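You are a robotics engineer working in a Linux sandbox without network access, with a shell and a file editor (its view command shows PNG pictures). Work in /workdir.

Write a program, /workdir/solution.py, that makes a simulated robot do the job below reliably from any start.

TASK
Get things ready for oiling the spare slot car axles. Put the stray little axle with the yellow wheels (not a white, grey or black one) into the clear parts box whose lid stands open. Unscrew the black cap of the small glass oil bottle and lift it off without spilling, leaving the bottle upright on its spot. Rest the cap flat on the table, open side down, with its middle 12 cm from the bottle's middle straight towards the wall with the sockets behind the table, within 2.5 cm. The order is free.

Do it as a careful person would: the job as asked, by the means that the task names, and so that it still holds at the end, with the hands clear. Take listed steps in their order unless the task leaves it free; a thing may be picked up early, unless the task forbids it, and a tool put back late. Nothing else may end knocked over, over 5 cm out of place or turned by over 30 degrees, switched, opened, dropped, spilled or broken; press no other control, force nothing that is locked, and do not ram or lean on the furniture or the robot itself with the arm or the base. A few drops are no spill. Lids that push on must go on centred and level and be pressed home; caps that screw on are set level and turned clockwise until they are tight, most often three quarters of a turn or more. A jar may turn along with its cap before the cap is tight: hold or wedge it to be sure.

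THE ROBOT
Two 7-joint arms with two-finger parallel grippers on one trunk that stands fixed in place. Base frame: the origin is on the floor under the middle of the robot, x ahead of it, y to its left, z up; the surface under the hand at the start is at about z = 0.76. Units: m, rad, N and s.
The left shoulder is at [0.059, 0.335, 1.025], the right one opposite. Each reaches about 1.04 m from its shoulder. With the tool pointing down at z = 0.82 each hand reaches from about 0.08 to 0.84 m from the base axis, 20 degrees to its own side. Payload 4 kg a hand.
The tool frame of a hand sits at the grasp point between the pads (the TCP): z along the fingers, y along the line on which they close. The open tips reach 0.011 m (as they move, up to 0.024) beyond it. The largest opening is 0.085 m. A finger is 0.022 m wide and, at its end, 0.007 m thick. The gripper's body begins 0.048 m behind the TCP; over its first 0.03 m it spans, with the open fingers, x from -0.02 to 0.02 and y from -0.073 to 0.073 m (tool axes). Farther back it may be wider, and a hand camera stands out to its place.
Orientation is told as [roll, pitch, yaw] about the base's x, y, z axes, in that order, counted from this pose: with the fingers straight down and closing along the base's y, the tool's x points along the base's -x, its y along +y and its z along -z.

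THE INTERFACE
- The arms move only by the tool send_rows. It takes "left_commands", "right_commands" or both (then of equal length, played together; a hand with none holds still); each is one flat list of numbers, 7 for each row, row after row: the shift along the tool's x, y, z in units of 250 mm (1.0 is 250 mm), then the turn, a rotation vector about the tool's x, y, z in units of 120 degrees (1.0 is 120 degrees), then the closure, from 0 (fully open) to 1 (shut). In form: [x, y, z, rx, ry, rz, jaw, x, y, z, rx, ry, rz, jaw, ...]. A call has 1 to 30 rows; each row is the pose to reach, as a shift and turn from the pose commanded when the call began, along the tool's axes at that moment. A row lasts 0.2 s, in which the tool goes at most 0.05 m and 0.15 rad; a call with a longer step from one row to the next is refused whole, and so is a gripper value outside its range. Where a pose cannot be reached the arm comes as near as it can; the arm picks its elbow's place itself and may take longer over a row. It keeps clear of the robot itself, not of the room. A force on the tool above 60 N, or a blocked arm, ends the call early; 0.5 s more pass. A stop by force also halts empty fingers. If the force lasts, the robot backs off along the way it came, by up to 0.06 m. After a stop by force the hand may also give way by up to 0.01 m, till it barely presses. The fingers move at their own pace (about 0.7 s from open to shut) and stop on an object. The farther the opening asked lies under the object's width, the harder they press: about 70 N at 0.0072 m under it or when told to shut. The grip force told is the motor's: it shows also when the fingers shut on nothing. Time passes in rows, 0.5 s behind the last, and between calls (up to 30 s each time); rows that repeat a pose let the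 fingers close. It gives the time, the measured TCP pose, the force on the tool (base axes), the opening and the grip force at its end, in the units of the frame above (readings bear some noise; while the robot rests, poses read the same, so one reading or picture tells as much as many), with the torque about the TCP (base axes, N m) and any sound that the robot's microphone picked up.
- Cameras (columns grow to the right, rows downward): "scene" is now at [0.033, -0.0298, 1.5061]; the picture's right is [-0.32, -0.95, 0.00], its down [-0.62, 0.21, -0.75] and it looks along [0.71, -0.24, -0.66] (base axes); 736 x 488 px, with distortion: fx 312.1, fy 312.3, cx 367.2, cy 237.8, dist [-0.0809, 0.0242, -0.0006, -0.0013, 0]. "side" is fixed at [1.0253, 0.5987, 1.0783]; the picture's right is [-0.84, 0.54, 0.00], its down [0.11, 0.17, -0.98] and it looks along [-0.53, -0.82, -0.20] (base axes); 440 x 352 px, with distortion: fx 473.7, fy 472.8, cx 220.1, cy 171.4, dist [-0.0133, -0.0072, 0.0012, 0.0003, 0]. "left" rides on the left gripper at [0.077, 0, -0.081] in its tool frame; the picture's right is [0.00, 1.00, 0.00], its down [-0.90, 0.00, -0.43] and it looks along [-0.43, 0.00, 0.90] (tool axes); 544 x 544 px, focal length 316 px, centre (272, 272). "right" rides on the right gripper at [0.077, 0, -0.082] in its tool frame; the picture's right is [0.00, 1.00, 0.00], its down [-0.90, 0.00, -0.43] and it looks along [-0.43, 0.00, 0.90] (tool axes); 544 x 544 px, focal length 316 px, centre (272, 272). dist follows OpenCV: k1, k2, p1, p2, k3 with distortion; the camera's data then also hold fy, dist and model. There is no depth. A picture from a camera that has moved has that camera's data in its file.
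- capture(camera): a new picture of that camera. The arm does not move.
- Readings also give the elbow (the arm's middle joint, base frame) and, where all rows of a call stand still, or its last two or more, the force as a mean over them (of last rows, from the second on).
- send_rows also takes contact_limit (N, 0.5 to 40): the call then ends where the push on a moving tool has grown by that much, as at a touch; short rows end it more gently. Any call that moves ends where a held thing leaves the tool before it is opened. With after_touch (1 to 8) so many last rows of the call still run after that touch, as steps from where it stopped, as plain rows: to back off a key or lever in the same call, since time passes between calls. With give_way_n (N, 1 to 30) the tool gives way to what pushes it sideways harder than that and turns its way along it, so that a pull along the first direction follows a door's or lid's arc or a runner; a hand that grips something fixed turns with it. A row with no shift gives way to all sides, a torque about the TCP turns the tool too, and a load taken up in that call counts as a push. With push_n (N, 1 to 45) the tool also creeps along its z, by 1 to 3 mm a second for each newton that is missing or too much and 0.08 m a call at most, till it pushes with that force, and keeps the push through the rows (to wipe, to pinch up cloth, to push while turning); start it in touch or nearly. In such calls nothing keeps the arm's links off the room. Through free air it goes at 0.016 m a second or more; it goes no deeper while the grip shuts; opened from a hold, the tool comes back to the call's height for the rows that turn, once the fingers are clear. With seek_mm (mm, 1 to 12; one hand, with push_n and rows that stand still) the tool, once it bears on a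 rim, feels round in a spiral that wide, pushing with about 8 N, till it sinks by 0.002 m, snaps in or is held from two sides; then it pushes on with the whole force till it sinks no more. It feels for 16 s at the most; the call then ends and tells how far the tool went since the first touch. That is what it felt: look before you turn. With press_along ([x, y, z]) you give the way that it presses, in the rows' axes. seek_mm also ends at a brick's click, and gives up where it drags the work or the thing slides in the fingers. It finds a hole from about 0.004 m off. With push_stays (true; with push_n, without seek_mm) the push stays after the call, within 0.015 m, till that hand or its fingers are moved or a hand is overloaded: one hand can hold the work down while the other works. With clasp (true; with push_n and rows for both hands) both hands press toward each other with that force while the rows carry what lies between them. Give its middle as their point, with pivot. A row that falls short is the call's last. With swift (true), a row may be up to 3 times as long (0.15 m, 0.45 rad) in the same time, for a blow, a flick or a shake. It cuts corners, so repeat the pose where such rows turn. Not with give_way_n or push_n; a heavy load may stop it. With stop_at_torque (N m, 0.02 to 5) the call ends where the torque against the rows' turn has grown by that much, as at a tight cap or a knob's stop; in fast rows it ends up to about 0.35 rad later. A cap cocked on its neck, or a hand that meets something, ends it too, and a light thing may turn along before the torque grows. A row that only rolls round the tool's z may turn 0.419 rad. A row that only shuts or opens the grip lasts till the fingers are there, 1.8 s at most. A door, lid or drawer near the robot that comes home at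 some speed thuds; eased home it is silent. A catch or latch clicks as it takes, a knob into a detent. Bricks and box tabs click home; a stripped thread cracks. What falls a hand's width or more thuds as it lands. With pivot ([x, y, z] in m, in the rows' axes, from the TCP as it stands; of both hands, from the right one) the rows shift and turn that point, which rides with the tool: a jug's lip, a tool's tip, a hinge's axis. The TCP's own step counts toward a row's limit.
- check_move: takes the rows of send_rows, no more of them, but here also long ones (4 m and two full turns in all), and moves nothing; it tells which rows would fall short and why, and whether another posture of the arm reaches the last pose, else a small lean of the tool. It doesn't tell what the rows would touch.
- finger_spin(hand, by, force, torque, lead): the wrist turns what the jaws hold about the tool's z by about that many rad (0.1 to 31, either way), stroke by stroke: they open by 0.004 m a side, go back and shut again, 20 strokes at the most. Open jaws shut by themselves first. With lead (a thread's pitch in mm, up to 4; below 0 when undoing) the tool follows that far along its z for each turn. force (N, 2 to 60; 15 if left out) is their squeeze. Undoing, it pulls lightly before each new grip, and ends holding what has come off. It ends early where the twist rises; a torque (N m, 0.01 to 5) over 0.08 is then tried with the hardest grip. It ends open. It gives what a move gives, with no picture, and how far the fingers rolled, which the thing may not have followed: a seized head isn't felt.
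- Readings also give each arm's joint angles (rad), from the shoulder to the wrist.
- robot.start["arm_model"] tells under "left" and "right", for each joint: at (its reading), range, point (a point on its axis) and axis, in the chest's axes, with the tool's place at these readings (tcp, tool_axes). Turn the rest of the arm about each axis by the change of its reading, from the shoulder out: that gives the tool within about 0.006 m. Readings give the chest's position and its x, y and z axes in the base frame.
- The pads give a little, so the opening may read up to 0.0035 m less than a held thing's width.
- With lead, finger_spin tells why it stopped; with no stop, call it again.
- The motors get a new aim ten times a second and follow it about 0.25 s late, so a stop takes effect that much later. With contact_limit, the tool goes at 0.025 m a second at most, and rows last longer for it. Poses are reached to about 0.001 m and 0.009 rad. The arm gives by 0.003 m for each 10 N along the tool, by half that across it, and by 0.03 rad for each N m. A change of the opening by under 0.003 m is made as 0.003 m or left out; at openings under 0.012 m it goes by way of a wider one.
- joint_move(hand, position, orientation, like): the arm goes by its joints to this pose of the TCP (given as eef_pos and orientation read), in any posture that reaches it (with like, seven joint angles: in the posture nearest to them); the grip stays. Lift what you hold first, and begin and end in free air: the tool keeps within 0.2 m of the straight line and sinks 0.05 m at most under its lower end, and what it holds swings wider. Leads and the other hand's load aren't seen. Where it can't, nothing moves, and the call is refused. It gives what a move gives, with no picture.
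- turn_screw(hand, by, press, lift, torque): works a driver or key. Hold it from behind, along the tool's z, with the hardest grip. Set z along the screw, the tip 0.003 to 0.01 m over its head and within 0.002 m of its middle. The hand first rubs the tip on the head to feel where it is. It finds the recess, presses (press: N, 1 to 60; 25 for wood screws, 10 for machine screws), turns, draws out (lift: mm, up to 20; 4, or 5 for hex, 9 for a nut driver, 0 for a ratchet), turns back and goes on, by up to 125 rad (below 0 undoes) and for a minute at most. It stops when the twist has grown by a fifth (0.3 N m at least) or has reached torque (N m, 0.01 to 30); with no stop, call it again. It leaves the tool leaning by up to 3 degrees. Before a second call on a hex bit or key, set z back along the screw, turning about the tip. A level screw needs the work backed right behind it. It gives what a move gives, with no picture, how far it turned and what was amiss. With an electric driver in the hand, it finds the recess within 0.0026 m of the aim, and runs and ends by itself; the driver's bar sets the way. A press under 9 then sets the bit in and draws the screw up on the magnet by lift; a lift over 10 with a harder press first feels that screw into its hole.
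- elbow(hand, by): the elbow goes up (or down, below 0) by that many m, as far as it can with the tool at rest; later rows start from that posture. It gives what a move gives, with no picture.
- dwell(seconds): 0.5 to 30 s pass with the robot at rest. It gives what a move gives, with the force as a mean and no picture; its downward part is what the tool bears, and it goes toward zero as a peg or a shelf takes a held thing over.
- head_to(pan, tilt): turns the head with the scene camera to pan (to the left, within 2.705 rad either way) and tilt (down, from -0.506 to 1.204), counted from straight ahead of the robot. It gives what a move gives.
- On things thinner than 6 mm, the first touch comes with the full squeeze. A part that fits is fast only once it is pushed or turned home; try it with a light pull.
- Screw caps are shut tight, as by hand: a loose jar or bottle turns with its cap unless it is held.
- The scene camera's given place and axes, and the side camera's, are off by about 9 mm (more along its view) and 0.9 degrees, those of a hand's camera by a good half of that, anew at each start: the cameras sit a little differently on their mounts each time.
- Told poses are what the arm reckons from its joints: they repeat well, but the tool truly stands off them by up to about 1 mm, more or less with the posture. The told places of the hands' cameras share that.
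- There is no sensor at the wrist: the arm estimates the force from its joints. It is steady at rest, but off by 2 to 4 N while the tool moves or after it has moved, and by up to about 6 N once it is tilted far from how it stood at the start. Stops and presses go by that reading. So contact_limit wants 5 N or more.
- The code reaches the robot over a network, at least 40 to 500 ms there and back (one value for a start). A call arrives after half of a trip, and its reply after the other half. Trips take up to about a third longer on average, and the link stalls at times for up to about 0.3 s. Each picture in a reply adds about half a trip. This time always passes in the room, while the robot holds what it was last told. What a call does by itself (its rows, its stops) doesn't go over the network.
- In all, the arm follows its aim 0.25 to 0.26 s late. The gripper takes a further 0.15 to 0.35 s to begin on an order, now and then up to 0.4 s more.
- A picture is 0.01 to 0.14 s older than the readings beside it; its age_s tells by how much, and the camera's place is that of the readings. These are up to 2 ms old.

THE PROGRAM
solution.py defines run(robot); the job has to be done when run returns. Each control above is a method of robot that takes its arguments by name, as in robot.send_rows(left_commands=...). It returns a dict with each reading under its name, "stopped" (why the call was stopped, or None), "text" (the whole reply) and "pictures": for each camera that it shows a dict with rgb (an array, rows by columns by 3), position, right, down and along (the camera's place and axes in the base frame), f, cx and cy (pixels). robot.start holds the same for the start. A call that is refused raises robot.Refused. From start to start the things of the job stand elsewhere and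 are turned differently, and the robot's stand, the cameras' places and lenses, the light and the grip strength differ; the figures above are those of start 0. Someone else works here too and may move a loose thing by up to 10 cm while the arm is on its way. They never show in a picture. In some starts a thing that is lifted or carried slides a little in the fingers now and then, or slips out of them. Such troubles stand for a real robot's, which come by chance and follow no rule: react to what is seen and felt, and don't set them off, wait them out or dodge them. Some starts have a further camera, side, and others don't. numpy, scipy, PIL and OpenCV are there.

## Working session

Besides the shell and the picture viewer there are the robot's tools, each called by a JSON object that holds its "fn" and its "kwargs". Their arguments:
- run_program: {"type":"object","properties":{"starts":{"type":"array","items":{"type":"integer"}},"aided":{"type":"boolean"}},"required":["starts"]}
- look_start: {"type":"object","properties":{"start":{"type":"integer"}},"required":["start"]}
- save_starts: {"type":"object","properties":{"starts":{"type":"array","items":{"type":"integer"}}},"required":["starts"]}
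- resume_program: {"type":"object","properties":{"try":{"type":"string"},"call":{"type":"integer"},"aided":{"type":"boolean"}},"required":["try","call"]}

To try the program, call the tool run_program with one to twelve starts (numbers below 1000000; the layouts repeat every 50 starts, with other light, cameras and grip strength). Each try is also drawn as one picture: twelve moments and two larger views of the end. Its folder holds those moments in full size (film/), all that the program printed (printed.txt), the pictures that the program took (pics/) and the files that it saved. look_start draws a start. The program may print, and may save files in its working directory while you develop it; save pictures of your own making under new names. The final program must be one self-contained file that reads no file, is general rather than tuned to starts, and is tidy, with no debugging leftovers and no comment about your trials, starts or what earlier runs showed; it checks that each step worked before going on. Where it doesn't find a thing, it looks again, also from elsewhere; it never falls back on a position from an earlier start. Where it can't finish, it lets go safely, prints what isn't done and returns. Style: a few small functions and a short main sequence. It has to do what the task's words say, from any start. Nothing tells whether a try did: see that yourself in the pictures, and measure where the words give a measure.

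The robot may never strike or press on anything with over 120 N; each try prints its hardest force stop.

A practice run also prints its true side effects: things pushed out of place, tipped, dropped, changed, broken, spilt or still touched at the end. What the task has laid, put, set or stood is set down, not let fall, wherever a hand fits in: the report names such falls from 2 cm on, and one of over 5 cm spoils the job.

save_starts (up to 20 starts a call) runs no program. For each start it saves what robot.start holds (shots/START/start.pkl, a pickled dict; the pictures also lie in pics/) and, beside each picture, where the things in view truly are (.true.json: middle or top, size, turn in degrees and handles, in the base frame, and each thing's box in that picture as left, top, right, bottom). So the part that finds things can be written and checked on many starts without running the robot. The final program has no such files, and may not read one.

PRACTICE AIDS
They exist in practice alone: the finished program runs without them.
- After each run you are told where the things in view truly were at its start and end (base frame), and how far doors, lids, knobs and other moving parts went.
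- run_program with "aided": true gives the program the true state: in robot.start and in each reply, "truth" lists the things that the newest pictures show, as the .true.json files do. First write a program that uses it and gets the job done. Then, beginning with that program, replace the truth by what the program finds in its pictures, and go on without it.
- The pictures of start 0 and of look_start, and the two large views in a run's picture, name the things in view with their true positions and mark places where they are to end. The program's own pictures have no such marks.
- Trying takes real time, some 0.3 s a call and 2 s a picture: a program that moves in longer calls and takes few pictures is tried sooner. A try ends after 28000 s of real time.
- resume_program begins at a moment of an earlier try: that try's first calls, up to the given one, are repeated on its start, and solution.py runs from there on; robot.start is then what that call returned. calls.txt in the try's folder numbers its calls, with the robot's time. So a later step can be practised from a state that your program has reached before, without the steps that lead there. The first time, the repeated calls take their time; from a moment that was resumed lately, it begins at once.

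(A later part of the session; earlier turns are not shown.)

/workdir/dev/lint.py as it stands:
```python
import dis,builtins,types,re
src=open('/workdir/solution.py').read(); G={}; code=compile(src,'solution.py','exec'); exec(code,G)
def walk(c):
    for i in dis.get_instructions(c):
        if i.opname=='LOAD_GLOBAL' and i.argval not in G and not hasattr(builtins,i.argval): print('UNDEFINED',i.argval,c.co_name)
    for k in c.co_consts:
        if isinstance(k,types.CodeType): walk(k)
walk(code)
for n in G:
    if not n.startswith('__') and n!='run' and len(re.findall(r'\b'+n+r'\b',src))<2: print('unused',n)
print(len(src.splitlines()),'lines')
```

{"fn": "run_program", "kwargs": {"starts": [30,218,326], "aided": true}}

```text
start 30: the program ran to its end; ended at 316 s after 130 calls; force stops 0; side effects: axle oil was pushed out of place; axle oil/cap was dropped, not set down; picture: runs/027_start30/film.png
truly, at the start (base frame, m): front axle middle [0.528, -0.031, 0.764], turned -99.0 degrees; parts box middle [0.829, -0.003, 0.77], turned -90.0 degrees; axle oil bottle middle [0.54, 0.08, 0.8], turned -90.0 degrees; lid middle [0.54, 0.08, 0.834], turned -90.0 degrees; work table front strip top [0.575, 0.0, 0.76], turned -90.0 degrees; throttle plunger middle [0.822, 0.27, 0.81], slid to -0.0 (shut 0.0, open 0.013); speed controller middle [0.83, 0.27, 0.779], turned -90.0 degrees
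truly, at the end (base frame, m): front axle middle [0.844, 0.033, 0.776], turned -93.0 degrees; parts box middle [0.829, -0.003, 0.77], turned -90.0 degrees; axle oil bottle middle [0.464, 0.058, 0.8], turned -91.0 degrees; lid middle [0.573, 0.046, 0.772], turned 73.0 degrees; work table front strip top [0.575, 0.0, 0.76], turned -90.0 degrees; slot car middle [0.78, 0.505, 0.778], turned 90.0 degrees; parts brush middle [0.78, -0.51, 0.768], turned -82.0 degrees; slot car middle [0.825, 0.495, 0.778], turned 90.0 degrees; pit board middle [0.825, 0.5, 0.764], turned -90.0 degrees; pliers middle [0.842, -0.5, 0.768], turned -96.0 degrees; slot car middle [0.87, 0.508, 0.777], turned 90.0 degrees; sponge middle [0.8, -0.69, 0.776]; throttle plunger middle [0.822, 0.27, 0.81], slid to -0.0 (shut 0.0, open 0.013); rear wheelset middle [0.838, -0.305, 0.769], turned -115.0 degrees; speed controller middle [0.83, 0.27, 0.779], turned -90.0 degrees; parts tray middle [0.825, -0.27, 0.767], turned -90.0 degrees
truly, parts that move: throttle plunger slides from 0 (shut) to 13 (open) mm: -0 at the start, -0 to -0 on the way, -0 at the end
> axle believed off by [ 0.046 -0.015  0.   ]
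Trouble: the axle is not to be seen
> bottle moved to [0.464 0.057 0.76 ]
Trouble: the bottle is not to be seen
> dropping the cap [0.5355 0.057  0.8786] -17 12
Trouble: the cap is not in the left hand
Trouble: neither hand can get there
Trouble: neither hand can get there
Trouble: neither hand can get there
Trouble: neither hand can get there
Trouble: neither hand can get there
Trouble: neither hand can get there
Trouble: the cap could not be put right
Done: axle in the box
Done: bottle open and upright on its spot
Not done: cap at rest behind the bottle

start 218: the program ran to its end; ended at 326 s after 165 calls; force stops 0; side effects: axle oil was pushed out of place; axle oil/cap was dropped, not set down; picture: runs/027_start218/film.png
truly, at the start (base frame, m): front axle middle [0.554, 0.123, 0.764], turned -110.0 degrees; parts box middle [0.779, 0.047, 0.77], turned -90.0 degrees; axle oil bottle middle [0.49, 0.13, 0.8], turned -90.0 degrees; lid middle [0.49, 0.13, 0.834], turned -90.0 degrees; work table front strip top [0.525, 0.05, 0.76], turned -90.0 degrees; throttle plunger middle [0.772, 0.32, 0.81], slid to -0.0 (shut 0.0, open 0.013); purple car rear wheels middle [0.73, 0.535, 0.774], turned to 0.0 degrees (shut 0.0, open 360.0); slot car middle [0.73, 0.555, 0.778], turned 90.0 degrees; speed controller middle [0.78, 0.32, 0.779], turned -90.0 degrees; green car rear wheels middle [0.775, 0.525, 0.774], turned to 0.0 degrees (shut 0.0, open 360.0); slot car middle [0.775, 0.545, 0.778], turned 90.0 degrees; pit board middle [0.775, 0.55, 0.764], turned -90.0 degrees; split tyre middle [0.755, -0.185, 0.767], turned -90.0 degrees; scorched armature middle [0.749, -0.218, 0.768], turned -98.0 degrees
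truly, at the end (base frame, m): front axle middle [0.793, 0.082, 0.776], turned -90.0 degrees; parts box middle [0.779, 0.047, 0.77], turned -90.0 degrees; axle oil bottle middle [0.404, 0.133, 0.8], turned -89.0 degrees; lid middle [0.523, 0.134, 0.769], turned 169.0 degrees; work table front strip top [0.525, 0.05, 0.76], turned -90.0 degrees; parts brush middle [0.73, -0.46, 0.768], turned -82.0 degrees; slot car middle [0.73, 0.555, 0.778], turned 90.0 degrees; slot car middle [0.775, 0.545, 0.778], turned 90.0 degrees; pliers middle [0.792, -0.45, 0.768], turned -96.0 degrees; pit board middle [0.775, 0.55, 0.764], turned -90.0 degrees; throttle plunger middle [0.772, 0.32, 0.81], slid to -0.0 (shut 0.0, open 0.013); sponge middle [0.75, -0.64, 0.776]; slot car middle [0.82, 0.558, 0.777], turned 90.0 degrees; speed controller middle [0.78, 0.32, 0.779], turned -90.0 degrees; rear wheelset middle [0.788, -0.255, 0.769], turned -115.0 degrees; parts tray middle [0.775, -0.22, 0.767], turned -90.0 degrees
truly, parts that move: throttle plunger slides from 0 (shut) to 13 (open) mm: -0 at the start, -0 to -0 on the way, -0 at the end; purple car rear wheels turns from 0 (shut) to 360 (open) degrees: 0 at the start, 0 to 0 on the way, 0 at the end; green car rear wheels turns from 0 (shut) to 360 (open) degrees: 0 at the start, 0 to 0 on the way, 0 at the end; parts box lid turns from 0 (shut) to 172 (open) degrees: 172 at the start, 172 to 172 on the way, 172 at the end; parts box latch turns from 0 (shut) to 110 (open) degrees: 13 at the start, 13 to 13 on the way, 13 at the end; armature tester button slides from 0 (shut) to 3 (open) mm: -0 at the start, -0 to -0 on the way, -0 at the end
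> axle believed off by [0.066 0.036 0.   ]
Trouble: the axle is not to be seen
> bottle moved to [0.403 0.134 0.76 ]
Trouble: the bottle is not to be seen
> dropping the cap [0.4968 0.135  0.88  ] -35 19
Trouble: the cap is not in the left hand
Trouble: the cap is not to be seen
Done: axle in the box
Done: bottle open and upright on its spot
Done: cap at rest behind the bottle

start 326: the program ran to its end; ended at 347 s after 192 calls; force stops 0; side effects: axle oil was pushed out of place; axle oil/cap was dropped, not set down; picture: runs/027_start326/film.png
truly, at the start (base frame, m): front axle middle [0.735, 0.026, 0.764], turned -72.0 degrees; parts box middle [0.879, 0.047, 0.77], turned -90.0 degrees; axle oil bottle middle [0.59, 0.13, 0.8], turned -90.0 degrees; lid middle [0.59, 0.13, 0.834], turned -90.0 degrees; work table front strip top [0.625, 0.05, 0.76], turned -90.0 degrees
truly, at the end (base frame, m): front axle middle [0.892, 0.08, 0.777], turned -77.0 degrees; parts box middle [0.879, 0.047, 0.77], turned -90.0 degrees; axle oil bottle middle [0.498, 0.093, 0.8], turned -90.0 degrees; lid middle [0.686, 0.087, 0.772], turned 87.0 degrees; work table front strip top [0.625, 0.05, 0.76], turned -90.0 degrees; parts brush middle [0.83, -0.46, 0.768], turned -82.0 degrees; slot car middle [0.83, 0.555, 0.778], turned 90.0 degrees; slot car middle [0.875, 0.545, 0.778], turned 90.0 degrees; pit board middle [0.875, 0.55, 0.764], turned -90.0 degrees; sponge middle [0.85, -0.64, 0.776]; pliers middle [0.892, -0.45, 0.768], turned -96.0 degrees; throttle plunger middle [0.872, 0.32, 0.81], slid to -0.0 (shut 0.0, open 0.013); speed controller middle [0.88, 0.32, 0.779], turned -90.0 degrees; cleaning rag middle [0.692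, -0.672, 0.623], its own corners [[0.574, -0.565, 0.623], [0.583, -0.783, 0.624], [0.803, -0.774, 0.623], [0.794, -0.557, 0.624]], 100% lying open; slot car middle [0.92, 0.558, 0.777], turned 90.0 degrees; rear wheelset middle [0.888, -0.255, 0.769], turned -115.0 degrees
truly, parts that move: throttle plunger slides from 0 (shut) to 13 (open) mm: -0 at the start, -0 to -0 on the way, -0 at the end; parts box lid turns from 0 (shut) to 172 (open) degrees: 172 at the start, 172 to 172 on the way, 172 at the end; parts box latch turns from 0 (shut) to 110 (open) degrees: 13 at the start, 13 to 13 on the way, 13 at the end
> axle believed off by [0.001 0.059 0.   ]
Trouble: the axle is not to be seen
> bottle moved to [0.498 0.093 0.76 ]
Trouble: the bottle is not to be seen
> dropping the cap [0.5957 0.0929 0.8803] -5 16
Trouble: the cap is not in the left hand
Trouble: the cap is not to be seen
Trouble: neither hand can get there
Trouble: the cap is not to be seen
Trouble: neither hand can get there
Trouble: the cap is not to be seen
Trouble: neither hand can get there
Trouble: the cap is not to be seen
Trouble: neither hand can get there
Trouble: the cap is not to be seen
Trouble: neither hand can get there
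Trouble: the cap is not to be seen
Trouble: neither hand can get there
Trouble: the cap could not be put right
Done: axle in the box
Done: bottle open and upright on its spot
Not done: cap at rest behind the bottle
```

```bash
cd /workdir && cat dev/build.sh && cat dev/head.py dev/vision.py
```

```text
cd /workdir; cat dev/head.py dev/vision.py dev/motion.py dev/main.py > solution.py; [ "$1" = final ] || cat $1 dev/wrap.py >> solution.py; python3 dev/lint.py
"""Put the stray yellow axle into the open parts box, unscrew the oil bottle's cap and rest it behind the bottle."""
from contextlib import contextmanager
from itertools import chain, combinations, product

import cv2
import numpy as np
from scipy import ndimage
from scipy.optimize import least_squares
from scipy.spatial.transform import Rotation

# Lengths are in metres and angles in degrees.
TABLE = 0.76
UP = np.array([0.0, 0.0, 1.0])

AXLE_LENGTH, WHEEL_SPACING, WHEEL_RADIUS = 0.032, 0.026, 0.004
BOX_SIZE = np.array([0.063, 0.129, 0.021])
LATCH_DISTANCE, LATCH_HEIGHT = 0.101, 0.025
AXLE_COMPARTMENT = np.array([0.015, 0.032, 0.029])
BOTTLE_RADIUS, BOTTLE_HEIGHT = 0.016, 0.08
CAP_RADIUS, CAP_HEIGHT, CAP_SEAT = 0.012, 0.018, 0.065
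CAP_DISTANCE, CAP_TOLERANCE = 0.12, 0.012

ATTEMPTS = 6
ALL_ROUND = range(-180, 181, 30)
WIDEST, FINGER_REACH = 0.085, 0.0235
CARRY_Z, SAFE_Z, SWING_Z = TABLE + 0.118, TABLE + 0.13, TABLE + 0.19

# The right hand holds the bottle from the side: its heading and tilt, and the length of its last approach.
SIDE_GRIP, SIDE_STANDOFF = (75, 74), 0.07
# Where it takes up and leaves that posture, and its joint angles in it.
SIDE_ENTRY, SIDE_POSTURE = np.array([0.45, -0.18, 1.01]), [0, 0.9, -0.25, 2, 1.3, -1.05, -0.2]
# The left hand watches the bottle from this far off it, with this heading.
BOTTLE_SIGHT, SIGHT_HEADING = np.array([-0.005, 0.03, 0.14]), 100
# It takes the cap from above: its heading, its opening on the way and its height over the cap's rim.
CAP_HEADING, CAP_GAP, CAP_GRIP = 30, 0.044, 0.027
# Where in tool axes the middle of a cap lies that is picked off the table.
CAP_PINCH = np.array([-0.002, 0.0, FINGER_REACH])

# Position and tilt of the left hand for looking over the table; the right hand takes the mirror image.
NEAR, FAR = ([0.50, 0.15, 0.98], 10), ([0.62, 0.14, 0.97], 35)
FRONT, ASIDE = ([0.36, 0.15, 0.98], 15), ([0.56, 0.48, 0.96], 15)

# Boxes that enclose the gripper, wrist and camera: lowest and highest corner, in tool axes.
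HAND_BOXES = np.array([[[-0.011, -0.031, -0.020], [0.011, 0.031, 0.024]],
                       [[-0.020, -0.048, -0.048], [0.020, 0.048, -0.015]],
                       [[-0.020, -0.070, -0.080], [0.020, 0.070, -0.040]],
                       [[-0.045, -0.048, -0.330], [0.075, 0.048, -0.072]],
                       [[0.040, -0.025, -0.120], [0.105, 0.025, -0.065]]])

# Edges of an open pad that its hand's camera sees against the table: from, to and outward, in tool axes.
PAD_EDGES = np.array([[[0.011, 0.0440, 0.0075], [0.011, 0.0480, 0.0075], [0.7, 0, 0.7]],
                      [[0.007, 0.0426, 0.011], [-0.006, 0.0426, 0.011], [0, -1, 0]],
                      [[-0.011, 0.0426, 0.005], [-0.011, 0.0426, -0.022], [0, -1, 0]],
                      [[0.011, 0.0490, 0.007], [0.011, 0.0490, 0.003], [0, 1, 0]]])


class Trouble(Exception):
    """A step did not work."""


@contextmanager
def tolerated():
    try:
        yield
    except Trouble as trouble:
        print("Trouble:", trouble)


def first(findings, what):
    for found in findings:
        if found is not None:
            return found
    raise Trouble(f"{what} is not to be seen")


def unit(angle):
    return np.array([np.cos(np.radians(angle)), np.sin(np.radians(angle)), 0.0])


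def bearing(vector):
    return np.degrees(np.arctan2(vector[1], vector[0]))


def wrap(angle, period=360):
    return (angle + period / 2) % period - period / 2


def turned(points, angle):
    return Rotation.from_euler("z", angle, degrees=True).apply(points)


def at_height(point, z):
    return np.array([point[0], point[1], z])


def apart(a, b):
    return np.hypot(a[0] - b[0], a[1] - b[1])


def tool_axes(orientation):
    return Rotation.from_euler("xyz", orientation).as_matrix() @ np.diag([-1.0, 1.0, -1.0])


def aim(heading, tilt):
    """Tool axes with the camera's side facing `heading` and the fingers tilted that way from straight down."""
    return tool_axes(np.radians([0, tilt, heading + 180]))


# ---------------------------------------------------------------- seeing

class View:
    """A hand camera's picture, with its geometry and its colours relative to the table's wood."""

    def __init__(self, picture, mount):
        self.told_origin = np.array(picture["position"])
        self.told_axes = np.array([picture["right"], picture["down"], picture["along"]])
        self.remount(mount)
        self.focal, self.centre = picture["f"], np.array([picture["cx"], picture["cy"]])
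        self.middle = self.point(self.centre, TABLE)
        rgb = cv2.GaussianBlur(picture["rgb"].astype(np.float32), (0, 0), 1.0) + 8
        warmth = rgb[..., 0] - rgb[..., 2]
        wood = np.median(rgb[rgb[..., 0] + warmth >= np.median(rgb[..., 0] + warmth)], axis=0)
        red, green, blue = np.log(rgb / wood).transpose(2, 0, 1)
        self.light = np.exp(red)
        self.cool = blue - red
        self.yellow = green - 0.7 * red - 0.3 * blue
        self.woodiness = (rgb[..., 0] + 2 * warmth) / (3 * wood[0] - 2 * wood[2])
        self.bare = np.float32((np.abs(self.cool) < 0.25) & (np.abs(self.yellow) < 0.04) & (self.light > 0.4))

    def remount(self, mount):
        """Allow for how the camera sits off its told pose: a shift and a rotation vector in its own axes."""
        self.origin = self.told_origin + mount[:3] @ self.told_axes
        self.axes = Rotation.from_rotvec(mount[3:]).as_matrix() @ self.told_axes

    def pixels(self, points):
        local = (points - self.origin) @ self.axes.T
        return self.centre + self.focal * local[..., :2] / np.maximum(local[..., 2:], 1e-3)

    def point(self, pixel, z):
        ray = np.r_[(pixel - self.centre) / self.focal, 1] @ self.axes
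        return self.origin + ray * (z - self.origin[2]) / ray[2]

    def shows(self, point):
        return np.all(np.abs(self.pixels(point) - self.centre) < self.centre - 15)

    def values(self, channel, points):
        return sample(channel, self.pixels(points))

    def blobs(self, mask, z, smallest, largest):
        """Places, taken at height z, of the patches of a mask whose diameter lies between the limits."""
        mask = cv2.morphologyEx(mask.astype(np.uint8), cv2.MORPH_OPEN, np.ones((5, 5)))
        _, _, stats, middles = cv2.connectedComponentsWithStats(mask)
        for area, middle in zip(stats[1:, cv2.CC_STAT_AREA], middles[1:]):
            place = self.point(middle, z)
            if smallest < np.sqrt(4 * area / np.pi) * ((place - self.origin) @ self.axes[2]) / self.focal < largest:
                yield place

    def contrast(self, channel, corners):
        """The step of a channel from inside to outside, all round the outline of a convex body."""
        hull = cv2.convexHull(self.pixels(corners).astype(np.float32))[:, 0]
        hull = np.vstack([hull, hull[:1]])
        length = np.r_[0, np.cumsum(np.linalg.norm(np.diff(hull, axis=0), axis=1))]
        along = np.linspace(0, length[-1], 80, endpoint=False)
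        edge = np.stack([np.interp(along, length, column) for column in hull.T], axis=1)
        outward = 2.5 * perpendicular(np.roll(edge, -1, axis=0) - np.roll(edge, 1, axis=0))
        return sample(channel, edge + outward) - sample(channel, edge - outward)


def sample(channel, pixels):
    return ndimage.map_coordinates(channel, [pixels[..., 1], pixels[..., 0]], order=1, mode="nearest")


def perpendicular(ways):
    return ways[:, ::-1] * [1, -1] / (np.linalg.norm(ways, axis=1, keepdims=True) + 1e-9)


def level_grid(middle, half, cell):
    ticks = np.arange(-half, half + cell / 2, cell)
    return middle + np.stack(np.meshgrid(ticks, ticks, [0.0], indexing="ij"), axis=-1)[:, :, 0]


def climb(score, guess, spans, rounds=5):
    """The parameters near a guess with the highest score, by ever finer grids."""
    grid = np.array(list(product(np.linspace(-1, 1, 5), repeat=len(guess)))) * spans
    for k in range(rounds):
        guess = max(guess + grid / 2.2 ** k, key=score)
    return guess


def find_mount(view, tcp, axes):
    """How the camera sits on its mount, from the outlines of the wide open pads against the table."""
    rows = [[point * mirror, (b - a) * mirror, outward * mirror] for a, b, outward in PAD_EDGES
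            for point in np.linspace(a, b, 6) for mirror in ([1, 1, 1], [1, -1, 1])]
    outline, along, outward = np.transpose(rows, (1, 0, 2)) @ axes.T
    outline += tcp
    view.remount(np.zeros(6))
    shift = np.zeros(3)
    for span, width in ((0.02, 0.0016), (0.004, 0.0008)):
        shifts = shift + np.array(list(product(np.linspace(-span, span, 19), repeat=3)))
        outside, inside = (view.values(view.woodiness, outline + step * outward - shifts[:, None]) for step in (width, -width))
        shift = shifts[np.argmax((outside - inside).sum(axis=1))]

    edge = view.pixels(outline - shift)
    normal = perpendicular(view.pixels(outline - shift + 0.1 * along) - edge)
    normal *= np.sign(((view.pixels(outline - shift + 0.001 * outward) - edge) * normal).sum(axis=1, keepdims=True))
    steps = np.arange(-7, 7, 0.1)[:, None]
    profiles = sample(view.woodiness, edge[:, None] + normal[:, None] * steps)
    edge += normal * steps[ndimage.gaussian_filter1d(profiles, 8, order=1).argmax(axis=1)]

    def misfit(mount):
        view.remount(mount)
        return np.r_[((view.pixels(outline) - edge) * normal).sum(axis=1) / 0.5, mount[:3] / 0.006, mount[3:] / 0.006]

    return least_squares(misfit, np.r_[view.axes @ shift, 0, 0, 0], loss="soft_l1", x_scale=0.001).x


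def find_table_edge(view):
    """The bearing straight across the table, square to its front edge; or None."""
    grid = level_grid(at_height(view.origin, TABLE), 0.26, 0.002)
    light = np.log(view.values(view.light, grid))
    on_wood = ndimage.minimum_filter(view.values(view.cool, grid) < 0.2, 9)
    step = ndimage.gaussian_filter(light, 1.5, order=(1, 0)) * on_wood
    points = grid[step.argmax(axis=0), np.arange(len(grid))][step.max(axis=0) > 0.04]
    lines = [points[np.abs((points - a) @ unit(bearing(b - a) + 90)) < 0.003] for a, b in combinations(points[::8], 2)]
    line = max(lines, key=len, default=[])
    return -np.degrees(np.arctan(np.polyfit(line[:, 1], line[:, 0], 1)[0])) if len(line) >= 50 else None


def yellow_spots(yellow, grid):
    """Places and strengths of the wheel-sized peaks of a yellowness map with 1 mm cells."""
    smooth = ndimage.gaussian_filter(yellow, 1.5)
    ring = [np.roll(smooth, np.round(9 * unit(a)[:2]).astype(int), axis=(0, 1)) for a in range(0, 360, 45)]
    strength = smooth - np.sort(ring, axis=0)[-3]
    for i, j in np.argwhere((smooth == ndimage.maximum_filter(smooth, 9)) & (strength > 0.026)):
        near = np.s_[max(i - 6, 0):i + 7, max(j - 6, 0):j + 7]
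        weight = np.clip(smooth[near] - smooth[i, j] + 0.6 * strength[i, j], 0, 0.3 * strength[i, j])
        yield np.tensordot(weight, grid[near]) / weight.sum(), strength[i, j]


def find_axle(view, middle, half):
    """Place and direction of a pair of yellow wheels that lies on the bare table near `middle`, or None."""
    grid = level_grid(at_height(middle, TABLE + WHEEL_RADIUS), half, 0.001)
    wheel = np.float32((view.cool < 0.25) & (view.yellow < 0.2) & (view.light > 0.35))
    around = np.array([unit(a) for a in range(0, 360, 10)]) * [0.024, 0.011, 0]
    spots = [(spot, strength) for spot, strength in yellow_spots(view.values(view.yellow, grid), grid)
             if view.shows(spot) and view.values(wheel, spot[None]) > 0.5]
    pairs = []
    for (a, strength_a), (b, strength_b) in combinations(spots, 2):
        misfit = abs(apart(a, b) - WHEEL_SPACING)
        if misfit < 0.003:
            place, direction = (a + b) / 2, bearing(b - a)
            free = view.values(view.bare, place + turned(around, direction)).mean()
            if free > 0.55:
                pairs.append((min(strength_a, strength_b, 0.06) * free ** 2 - 5 * misfit, place, direction))
    return max(pairs, key=lambda pair: pair[0])[1:] if pairs else None


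def find_box(view, *expected):
    """Place of the open box and the bearing of its lid, which lies folded back and ends in a blue latch; or None."""
    corners = np.array(list(product([-0.5, 0.5], [-0.5, 0.5], [0, 1]))) * BOX_SIZE
    inside = level_grid(0.8 * UP, 0.4, 0.1).reshape(-1, 3) * BOX_SIZE
    warm = -np.clip(view.cool, 0, 0.4)

    def filled(middle, angle):
        tray, lid = (view.values(view.woodiness, middle + turned(inside + [x, 0, 0], angle)) for x in (0, BOX_SIZE[0]))
        return np.percentile(lid, 20) - np.percentile(tray, 80)

    def outline(pose):
        return view.contrast(warm, at_height(pose, TABLE) + turned(corners, pose[2])).mean()

    latches = view.blobs((view.cool > 0.8) & (view.light < 0.3), TABLE + LATCH_HEIGHT, 0.008, 0.028)
    guesses = [max(((at_height(latch, TABLE) - LATCH_DISTANCE * unit(a), a) for a in range(-180, 180, 3)),
                   key=lambda guess: filled(*guess)) for latch in latches]
    found = [climb(outline, np.r_[middle[:2], angle], [0.008, 0.008, 4])
             for middle, angle in [*guesses, *expected] if filled(middle, angle) > 0.2]
    pose = max(found, key=outline, default=None)
    return (at_height(pose, TABLE), pose[2]) if found and outline(pose) > 0.08 else None


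def ring(axis, radius):
    spokes = Rotation.from_rotvec(np.outer(np.radians(np.arange(0, 360, 15)), axis))
    return radius * spokes.apply(unit(bearing(axis) + 90))


def fit_cap(view, guess, axis):
    """How well, from 0 to 1, the outline of a cap with this axis fits near a guess, and where its middle then is."""
    shape = np.vstack([ring(axis, CAP_RADIUS - 0.0003) + end * (CAP_HEIGHT / 2 - 0.0005) * axis for end in (-1, 1)])

    def outline(place):
        return view.contrast(view.woodiness, at_height(place, guess[2]) + shape)

    best = climb(lambda place: outline(place).mean(), guess[:2], 0.007)
    return np.tanh(outline(best) / 0.22).mean(), at_height(best, guess[2])


def find_cap(view, middle, half, seat):
    """Place on the table under the black cap, which is near `middle` and `seat` above the table; or None."""
    grid = level_grid(at_height(middle, TABLE + seat + CAP_HEIGHT / 2), half, 0.002)
    core, surround = (ndimage.gaussian_filter(view.values(view.woodiness, grid), sigma) for sigma in (3, 9))
    dip = surround - core
    caps = []
    for guess in grid[(dip == ndimage.maximum_filter(dip, 7)) & (dip > 0.15) & (core < 0.45)]:
        free = view.values(view.bare, guess + ring(UP, 0.027)).mean()
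        if view.shows(guess) and free > 0.65 and view.values(view.cool, guess[None]) < 0.7:
            match, place = fit_cap(view, guess, UP)
            if match > 0.59:
                caps.append((match + free, at_height(place, TABLE)))
    return max(caps, key=lambda cap: cap[0])[1] if caps else None


def cap_pose(views, place):
    """From two close pictures, the middle of the cap on the table and the way its dark mouth faces; or None."""
    poses = []
    for axis, height in [(UP, CAP_HEIGHT / 2), *((unit(a), CAP_RADIUS) for a in range(0, 180, 12))]:
        matches, middles = zip(*(fit_cap(view, place + height * UP, axis) for view in views))
        poses.append((np.mean(matches), np.mean(middles, axis=0), axis))
    match, middle, axis = max(poses, key=lambda pose: pose[0])
    view, end = max(product(views, (axis, -axis)), key=lambda sight: (sight[0].origin - middle) @ sight[1])
    face = view.values(view.light, middle + end * CAP_HEIGHT / 2 + ring(axis, 0.0075))
    return (middle, end if np.percentile(face, 10) < 0.15 else -end) if match > 0.7 else None


def box_gained_yellow(before, after, place, angle):
    """Whether new yellow wheels show among the contents of the box."""
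    contents = place + turned(level_grid(0.85 * UP, 0.5, 0.02).reshape(-1, 3) * BOX_SIZE, angle)
    old, new = (view.yellow * (view.light > 0.35) * (view.cool < 0.1) for view in (before, after))
    old, new = ndimage.maximum_filter(old, 5), ndimage.minimum_filter(new, 3)
    return np.sum(after.values(new, contents) - before.values(old, contents) > 0.025) >= 4


def compare_bottle(before, after, bottle):
    """From two pictures of the bottle's side: whether it stands where it stood, and whether its cap is gone."""
    across = unit(bearing(bottle - before.origin) + 90)
    body = bottle + [x * across + z * UP for x, z in product(np.linspace(-0.025, 0.025, 26), np.linspace(0, 0.06, 31))]
    neck = bottle + (CAP_SEAT + CAP_HEIGHT / 2) * UP + ring(UP, 0.006)
    return (np.corrcoef(before.values(before.light, body), after.values(after.light, body))[0, 1] > 0.4,
            after.values(after.light, neck).mean() > 1.5 * before.values(before.light, neck).mean())
```

```bash
cd /workdir && cat dev/motion.py dev/main.py; cat dev/fault.py
```

```text
# ---------------------------------------------------------------- moving

class Hand:
    """One arm, whose pose is a position, a heading and a tilt. Both hands share the latest readings."""

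    def __init__(self, robot, name, readings):
        self.robot, self.name, self.readings = robot, name, readings
        self.side = 1 if name == "left" else -1
        self.gap, self.load, self.mount = WIDEST, None, np.zeros(6)
        self.heading, self.tilt = -180.0 * self.side, 0.0
        model = robot.start["arm_model"][name]
        shoulder, elbow, wrist = np.array(model["point"])[[1, 3, 5]]
        self.shoulder = shoulder + readings["chest position"]
        self.arm_length = np.linalg.norm(elbow - shoulder) + np.linalg.norm(wrist - elbow)
        self.hand_length = np.linalg.norm(model["tcp"] - wrist)

    position = property(lambda self: np.array(self.readings[self.name + "_eef_pos"]))
    axes = property(lambda self: tool_axes(self.readings[self.name + "_orientation"]))
    opening = property(lambda self: self.readings[self.name + "_opening"])
    sideways = property(lambda self: self.tilt > SIDE_GRIP[1] - 4)

    def look(self):
        return View(self.robot.capture(camera=self.name)["pictures"][self.name], self.mount)

    def slack(self, position, heading, tilt):
        """How much reach the arm has to spare at a pose."""
        wrist = position - self.hand_length * aim(heading, tilt)[:, 2]
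        return self.arm_length - np.linalg.norm(wrist - self.shoulder)

    def call(self, control, heading, **arguments):
        """Run a control that ends near the given heading, and tell why it stopped early."""
        try:
            self.readings.update(getattr(self.robot, control)(**arguments))
        except self.robot.Refused as refusal:
            raise Trouble(f"the {self.name} arm refused to move ({refusal})") from None
        _, self.tilt, yaw = np.degrees(self.readings[self.name + "_orientation"])
        self.heading = heading + wrap(yaw + 180 - heading)
        if self.load and self.opening < self.gap + 0.002:
            lost, self.load = self.load, None
            raise Trouble(f"{lost} is not in the {self.name} hand")
        return self.readings["stopped"]

    def play(self, steps, heading, **options):
        rows = [[*shift / 0.25, *np.degrees(turn) / 120, 1 - self.gap / WIDEST] for shift, turn in steps]
        return self.call("send_rows", heading, **{self.name + "_commands": np.ravel(rows).tolist()}, **options)

    def grip(self, gap, load=None):
        self.gap, self.load = min(gap, WIDEST), load
        self.play(np.zeros((2, 2, 3)), self.heading)

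    def grasp(self, load, width, squeeze):
        self.grip(width - squeeze, load)
        if self.opening > width + 0.003:
            raise Trouble(f"the {self.name} hand has no proper grip on {load}")

    def go(self, position, heading, tilt, step=0.035, **options):
        """Move in a straight line. With a contact_limit the move may end at a touch."""
        begin, end = np.r_[self.position, self.heading, self.tilt], np.r_[position, heading, tilt]
        count = int(max(np.linalg.norm((end - begin)[:3]) / step, np.linalg.norm((end - begin)[3:]) / 7)) + 1
        for poses in np.array_split(np.linspace(begin, end, count + 1)[1:], count // 29 + 1):
            here, axes = self.position, self.axes
            steps = [((pose[:3] - here) @ axes, Rotation.from_matrix(axes.T @ aim(*pose[3:])).as_rotvec())
                     for pose in [*poses, poses[-1]]]
            stopped = self.play(steps, poses[-1, 3], **options)
            if stopped and options:
                return
            if stopped or np.linalg.norm(self.position - poses[-1, :3]) > 0.008:
                raise Trouble(f"the {self.name} hand did not arrive ({stopped or 'out of reach'})")

    def swing(self, position, heading, tilt, posture):
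        """Move by the joints, high above the table, into the posture nearest to the given one."""
        self.rise(SWING_Z)
        pose = dict(position=position.tolist(), orientation=np.radians([0, tilt, wrap(heading + 180)]).tolist())
        stopped = self.call("joint_move", heading, hand=self.name, like=posture, **pose)
        if stopped:
            raise Trouble(f"the {self.name} arm was stopped ({stopped})")

    def rise(self, z):
        """Go up to a height, drawing in as far as the arm's reach demands."""
        if self.position[2] < z - 0.005:
            above = at_height(self.position, z)
            lack = max(0, 0.01 - self.slack(above, self.heading, self.tilt))
            self.go(above + lack * unit(bearing(self.shoulder - above)), self.heading, self.tilt)

    def visit(self, viewpoint):
        """Go to a viewpoint with open fingers and an untwisted arm."""
        if self.sideways and viewpoint is not ASIDE:
            self.visit(ASIDE)
        position, tilt = viewpoint[0] * np.array([1, self.side, 1]), viewpoint[1]
        self.release()
        self.rise(SAFE_Z)
        self.gap = WIDEST
        if self.sideways:
            self.go(SIDE_ENTRY, *SIDE_GRIP)
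        if abs(self.heading) > 60 or abs(self.readings[self.name + "_joint angles"][2]) > 0.9:
            outward = self.side * np.radians(bearing(position - self.shoulder))
            with tolerated():
                self.swing(position, 0, tilt, [-outward, 0.6, 0, 1.5, 0, 1 - np.radians(tilt), outward])
        if np.linalg.norm(self.position - position) > 0.005 or self.opening < WIDEST - 0.002:
            self.go(position, 0, tilt)

    def set_down(self, lowest):
        """Lower the load until it touches or the tool is down at `lowest`, and open the fingers a little."""
        self.go(at_height(self.position, lowest), self.heading, self.tilt, step=0.003, contact_limit=6)
        self.grip(self.opening + 0.009)

    def release(self):
        """Set down any load where it is. A hand that lies round the bottle also draws back."""
        if self.load:
            self.set_down(TABLE + 0.015)
        if self.sideways and self.position[2] < TABLE + 0.043:
            self.grip(WIDEST)
            self.go(self.position - SIDE_STANDOFF * self.axes[:, 2], *SIDE_GRIP, step=0.015)


def make_way(hands, hand):
    for other in hands:
        if other is not hand or other.sideways:
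            other.visit(ASIDE)


def sightings(hands, find, viewpoints=(NEAR, FAR, FRONT, ASIDE)):
    """Whatever `find` makes out in pictures of the table from one viewpoint after the other."""
    for viewpoint, hand in product(viewpoints, hands):
        for other in sorted(hands, key=lambda other: -other.position[2]):
            if other.position[2] < SWING_Z + 0.005:
                other.visit(viewpoint)
        hand.visit(viewpoint)
        found = find(hand.look())
        if found is not None:
            yield found


def clearance(position, heading, tilt, bottle):
    """The room between a hand at this pose and the bottle."""
    column = bottle + np.linspace(0, BOTTLE_HEIGHT - 0.005, 9)[:, None] * UP
    local = ((column - position) @ aim(heading, tilt))[:, None]
    outside = np.maximum(np.maximum(HAND_BOXES[:, 0] - local, local - HAND_BOXES[:, 1]), 0)
    return np.linalg.norm(outside, axis=2).min() - BOTTLE_RADIUS


def effort(hand, position, heading, tilt, bottle):
    """How awkward a pose at the table is for a hand; infinite where it is out of reach or meets the bottle."""
    turn = abs(heading - bearing(position - hand.shoulder))
    slack = min(hand.slack(at_height(position, z), heading, tilt) for z in (position[2], SAFE_Z))
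    room = clearance(position, heading, tilt, bottle)
    if turn > 135 or not 0.01 < slack < 0.39 or room < 0.003:
        return np.inf
    risk = 2500 * max(0, 0.02 - room) + 500 * max(0, 0.04 - slack) + 200 * max(0, slack - 0.25)
    return abs(tilt) + 0.15 * turn + 100 * apart(position, hand.shoulder) + risk


def choose(hands, options, bottle):
    """The hand and the option, a list of poses, that take the least effort. The other hand makes way."""
    plans = [(sum(effort(hand, *pose, bottle) for pose in poses), hand, poses) for hand, poses in product(hands, options)]
    least, hand, poses = min(plans, key=lambda plan: plan[0])
    if least == np.inf:
        raise Trouble("neither hand can get there")
    make_way(hands, hand)
    return hand, poses


def pose_for(place, held, heading, tilt):
    """The pose that brings the point `held`, in tool axes, to a place."""
    return place - aim(heading, tilt) @ held, heading, tilt


def travel(hand, pose, lift, bottle):
    """Go to `lift` above a pose: at that height, or as much higher as it takes to pass the bottle."""
    position, heading, tilt = pose
    for z in np.arange(position[2] + lift, SWING_Z, 0.02):
        way = np.linspace([*hand.position[:2], z, hand.heading, hand.tilt], [*position[:2], z, heading, tilt], 40)
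        if min(clearance(stage[:3], *stage[3:], bottle) for stage in way) > 0.012:
            break
    hand.rise(z)
    hand.go(at_height(position, z), heading, tilt)
    if z > position[2] + lift:
        hand.go(position + lift * UP, heading, tilt)


# ---------------------------------------------------------------- finding things

def get_bearings(hands):
    """Calibrate the hand cameras. Gives the bearing of the wall, straight across the table."""
    for hand in hands:
        hand.visit(FAR)
        hand.mount = find_mount(hand.look(), hand.position, hand.axes)
    return first(sightings(hands, find_table_edge, (FAR, NEAR, ASIDE)), "the table's edge")


def look_at_bottle(left, place):
    left.go(place + BOTTLE_SIGHT, SIGHT_HEADING, 0)
    return first([find_cap(left.look(), place, 0.05, CAP_SEAT)], "the bottle")


def locate_bottle(hands):
    left = hands[0]
    for place in sightings(hands, lambda view: find_cap(view, view.middle, 0.25, CAP_SEAT)):
        if left.slack(place + BOTTLE_SIGHT, SIGHT_HEADING, 0) > 0:
            with tolerated():
                make_way(hands, left)
                return look_at_bottle(left, place)
    raise Trouble("the capped bottle is nowhere within reach")


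def locate_cap(hands, expected, bottle):
    """Middle and mouth of the loose cap: looked for where it is expected, then all over the table."""
    for place in chain([expected], sightings(hands, lambda view: find_cap(view, view.middle, 0.25, 0))):
        with tolerated():
            options = [[(place + 0.075 * UP, heading + turn, tilt) for turn in (30, -30)]
                       for heading, tilt in product(range(-120, 121, 20), range(0, 41, 10))]
            hand, poses = choose(hands, options, bottle)
            hand.gap, views = CAP_GAP, []
            for pose in poses:
                travel(hand, pose, 0, bottle)
                views.append(hand.look())
            return first([cap_pose(views, place)], "the cap")
    raise Trouble("the cap is nowhere on the table")


# ---------------------------------------------------------------- the axle

def pinch_point(tilt):
    """Where in tool axes the axle's middle lies when the fingertips pinch its ends just above the table."""
    sin, cos = np.sin(np.radians(tilt)), np.cos(np.radians(tilt))
    inset = min(0.006, 0.002 / max(sin, 1e-6))
    return np.array([inset - 0.011, 0.0, FINGER_REACH - (0.0034 - inset * sin) / cos])


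def pick_axle(hands, place, direction, bottle):
    """Pinch the axle by its ends, looking twice on the way down. Gives the hand and where it holds the axle."""
    headings = wrap(direction + 90, 180) + np.array([-180, 0, 180])
    options = [[pose_for(place, pinch_point(tilt), heading, tilt)] for heading, tilt in product(headings, range(0, 51, 10))]
    hand, [(position, heading, tilt)] = choose(hands, options, bottle)
    hand.gap = AXLE_LENGTH + 0.014
    for z, leeway in ((SAFE_Z, 0.008), (position[2] + 0.035, 0.004)):
        hand.go(at_height(position, z), heading, tilt)
        seen, direction = first([find_axle(hand.look(), place, 0.04)], "the axle")
        skew = wrap(direction + 90 - heading, 180)
        if apart(seen, place) > leeway or abs(skew) > 12:
            raise Trouble("the axle is no longer where it was")
        place = seen
        position, heading, tilt = pose_for(place, pinch_point(tilt), heading + skew, tilt)
    hand.go(position, heading, tilt, step=0.005, contact_limit=10)
    hand.grasp("the axle", AXLE_LENGTH, 0.005)
    return hand, pinch_point(tilt)


def fetch_axle(hands, bottle):
    for place, direction in sightings(hands, lambda view: find_axle(view, view.middle, 0.3)):
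        if apart(place, bottle) > BOTTLE_RADIUS + WHEEL_RADIUS:
            with tolerated():
                return pick_axle(hands, place, direction, bottle)
    raise Trouble("the axle is nowhere to be picked up")


def box_pose(hand, held, box, angle):
    """The pose that holds the axle just over the other axles in the box."""
    poses = [pose_for(box + turned(AXLE_COMPARTMENT, angle), held, wrap(angle, 180), tilt) for tilt in range(20, 70, 5)]
    return next((pose for pose in poses if hand.slack(pose[0] + 0.02 * UP, *pose[1:]) > 0.02), poses[-1])


def lay_in_box(hand, held, box):
    position, heading, tilt = box_pose(hand, held, *box)
    in_front = position - 0.065 * unit(heading) + 0.012 * UP, heading, tilt
    hand.rise(CARRY_Z)
    hand.go(at_height(in_front[0], CARRY_Z), heading, tilt)
    hand.go(*in_front)
    before = hand.look()
    box = first([find_box(before, box)], "the open box")
    position, heading, tilt = box_pose(hand, held, *box)
    with tolerated():
        hand.go(position + 0.012 * UP, heading, tilt)
        hand.set_down(position[2])
    hand.rise(position[2] + 0.02)
    hand.go(*in_front)
    if hand.load or not box_gained_yellow(before, hand.look(), *box):
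        raise Trouble("the axle does not show in the box")


def put_axle_in_box(hands):
    box = first(sightings(hands, find_box, (FAR, ASIDE, NEAR)), "the open box")
    hand, held = fetch_axle(hands, locate_bottle(hands))
    lay_in_box(hand, held, box)


# ---------------------------------------------------------------- the bottle and its cap

def hold_bottle(hands):
    """Grip the bottle from the side with the right hand while the left watches. Gives its place and a picture of it."""
    left, right = hands
    bottle = locate_bottle(hands)
    along = aim(*SIDE_GRIP)[:, 2]
    hold = 0.025 * UP - 0.008 * along
    right.swing(SIDE_ENTRY, *SIDE_GRIP, SIDE_POSTURE)
    for standoff in (0.16, SIDE_STANDOFF):
        right.go(bottle + hold - standoff * along, *SIDE_GRIP)
        seen = look_at_bottle(left, bottle)
        if apart(seen, bottle) > 0.008:
            raise Trouble("the bottle is no longer where it was")
        bottle = seen
    view = right.look()
    right.go(bottle + hold, *SIDE_GRIP, step=0.015)
    right.grip(2 * BOTTLE_RADIUS + 0.006)
    right.grasp("the bottle", 2 * BOTTLE_RADIUS, 0.01)
    return bottle, view


def unscrew(left, bottle):
    left.gap = CAP_GAP
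    left.go(at_height(bottle, SAFE_Z), CAP_HEADING, 0)
    left.go(bottle + (CAP_SEAT + CAP_GRIP) * UP, CAP_HEADING, 0, step=0.012)
    stopped = left.call("finger_spin", CAP_HEADING, hand=left.name, by=-20, force=30, torque=1.5, lead=-3)
    if "come off" not in (stopped or ""):
        left.grip(left.gap)
        raise Trouble(f"the cap is still on its thread ({stopped})")
    left.gap, left.load = 2 * CAP_RADIUS - 0.006, "the cap"
    left.go(left.position + 0.018 * UP, left.heading, 0, step=0.008)


def cap_place(bottle, direction):
    return bottle + CAP_DISTANCE * unit(direction)


def lower_cap(left, bottle, wall):
    """Set the cap down on its goal, or as near to it round the bottle as the upright hand reaches."""
    places = [cap_place(bottle, wall + turn) + (CAP_GRIP + 0.013) * UP for turn in range(0, 121, 5)]
    place = next((place for place in places if left.slack(place, 0, 0) > 0.003), places[-1])
    left.go(at_height(bottle + 0.6 * (place - bottle), left.position[2]), 20, 0)
    left.go(place, bearing(place - bottle), 0)
    left.release()


def take_cap_off(hands, wall):
    """Gives the bottle's place, and whether it still stands there."""
    left, right = hands
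    bottle, before = hold_bottle(hands)
    with tolerated():
        unscrew(left, bottle)
        lower_cap(left, bottle, wall)
    let_go([left])
    with tolerated():
        right.release()
    standing, opened = compare_bottle(before, right.look(), bottle)
    if not opened:
        raise Trouble("the cap is still on the bottle")
    return bottle, standing


def cap_grips(mouth):
    """Headings to pick the cap up with, each with the tilts before and after, that bring its mouth down or nearer it."""
    if mouth[2] < 0:
        return product(ALL_ROUND, [(tilt, tilt) for tilt in (0, 15, 30, 45)])
    if mouth[2] > 0:
        return product(ALL_ROUND, [(60, -30), (-30, 60)])
    return [(bearing(mouth) + 180 * k, (-30, 60) if k % 2 else (60, -30)) for k in range(-2, 3)]


def move_cap(hands, cap, mouth, places, bottle):
    """Carry the loose cap to the handiest of some places, with a quarter turn unless its mouth is down. Gives that place."""
    options = [[pose_for(cap, CAP_PINCH, heading, tilts[0]), pose_for(place + CAP_RADIUS * UP, CAP_PINCH, final, tilts[1])]
               for (heading, tilts), final, place in product(cap_grips(mouth), ALL_ROUND, places)]
    hand, (pick, put) = choose(hands, options, bottle)
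    hand.gap = CAP_GAP
    travel(hand, pick, 0.06, bottle)
    hand.go(*pick, step=0.005, contact_limit=8)
    hand.grasp("the cap", 2 * CAP_RADIUS, 0.006)
    travel(hand, put, 0.03, bottle)
    hand.release()
    return at_height(hand.position + hand.axes @ CAP_PINCH, TABLE)


def settle_cap(hands, bottle, wall):
    """Check the cap, and put it right until it rests on its goal with its mouth down."""
    goal, *turning_places = (cap_place(bottle, wall + turn) for turn in (0, 70, -70))
    expected = goal
    for _ in range(ATTEMPTS):
        cap, mouth = locate_cap(hands, expected, bottle)
        if mouth[2] < 0 and apart(cap, goal) < CAP_TOLERANCE:
            return
        with tolerated():
            expected = move_cap(hands, cap, mouth, [goal] if mouth[2] < 0 else turning_places, bottle)
        let_go(hands)
    raise Trouble("the cap could not be put right")


# ---------------------------------------------------------------- the job

def let_go(hands):
    for hand in hands:
        with tolerated():
            hand.release()
            hand.rise(SAFE_Z)


def attempt(step, hands, *arguments):
    """Try a step until it works, letting go safely after each failure."""
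    for _ in range(ATTEMPTS):
        with tolerated():
            return step(hands, *arguments)
        let_go(hands)
    raise Trouble(f"giving up after {ATTEMPTS} attempts")


def run(robot):
    readings = dict(robot.start)
    hands = [Hand(robot, name, readings) for name in ("left", "right")]
    done = dict.fromkeys(["axle in the box", "bottle open and upright on its spot", "cap at rest behind the bottle"], False)
    with tolerated():
        wall = attempt(get_bearings, hands)
        with tolerated():
            attempt(put_axle_in_box, hands)
            done["axle in the box"] = True
        bottle, done["bottle open and upright on its spot"] = attempt(take_cap_off, hands, wall)
        settle_cap(hands, bottle, wall)
        done["cap at rest behind the bottle"] = True
    for hand in hands:
        with tolerated():
            hand.visit(ASIDE)
    for part in done:
        print("Done:" if done[part] else "Not done:", part)

import sys
_real_run = run
FAULTS = set("axlemove bottlemove capdrop".split())
def run(robot):
    global pick_axle, lay_in_box, look_at_bottle
    rng = np.random.default_rng(int(robot.start["pictures"]["left"]["rgb"].sum()))
    def due(name):
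        if name in FAULTS:
            FAULTS.discard(name); return True
    def offset(): return rng.uniform(0.04, 0.1) * unit(rng.uniform(0, 360))
    _pick, _lay, _look, _go = pick_axle, lay_in_box, look_at_bottle, Hand.go
    def pick_axle(hands, place, direction, bottle):
        if due("axlemove"):
            d = offset(); place = place + d; print("> axle believed off by", d.round(3))
        return _pick(hands, place, direction, bottle)
    def lay_in_box(hand, held, box):
        if "axledrop" not in FAULTS and due("boxmove"):
            d = offset(); box = box[0] + d, box[1] + rng.uniform(-15, 15); print("> box believed off by", d.round(3), round(box[1]))
        return _lay(hand, held, box)
    def look_at_bottle(left, place):
        if sys._getframe(1).f_code.co_name == "hold_bottle" and due("bottlemove"):
            d = offset(); print("> bottle moved to", (place + d).round(3))
            left.go(at_height(place, SAFE_Z), 30, 0); left.go(place + 0.09 * UP, 30, 0, step=0.012); left.grip(0.03); left.grip(0.017)
            left.go(place + 0.094 * UP, 30, 0); left.go(place + d + 0.094 * UP, 30, 0, step=0.01); left.go(place + d + 0.09 * UP, 30, 0, step=0.002)
            left.grip(0.035); left.grip(WIDEST); left.rise(SAFE_Z)
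        return _look(left, place)
    def go(self, position, heading, tilt, **kw):
        if self.load and apart(position, self.position) > 0.03 and due({"the axle": "axledrop", "the cap": "capdrop"}.get(self.load)):
            if self.load == "the axle":
                _call = self.call
                def call(control, heading, **a):
                    rows = np.reshape(a[self.name + "_commands"], (-1, 7)); k = rng.integers(0, max(1, len(rows) - 4))
                    rows[k:, 6] = 1 - 0.04 / WIDEST; del self.call; print("> dropping the axle in row", k, "of", len(rows))
                    return _call(control, heading, **{self.name + "_commands": rows.ravel().tolist()})
                self.call = call
            else:
                f = rng.uniform(0.8, 1.4)
                _go(self, self.position + f * (position - self.position), rng.uniform(-90, 0), rng.uniform(10, 45))
                print("> dropping", self.load, self.position, round(self.heading), round(self.tilt))
                self.readings.update(self.robot.send_rows(**{self.name + "_commands": [0, 0, 0, 0, 0, 0, 1 - (self.opening + 0.006) / WIDEST] * 2}))
        return _go(self, position, heading, tilt, **kw)
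    Hand.go = go
    _real_run(robot)
```

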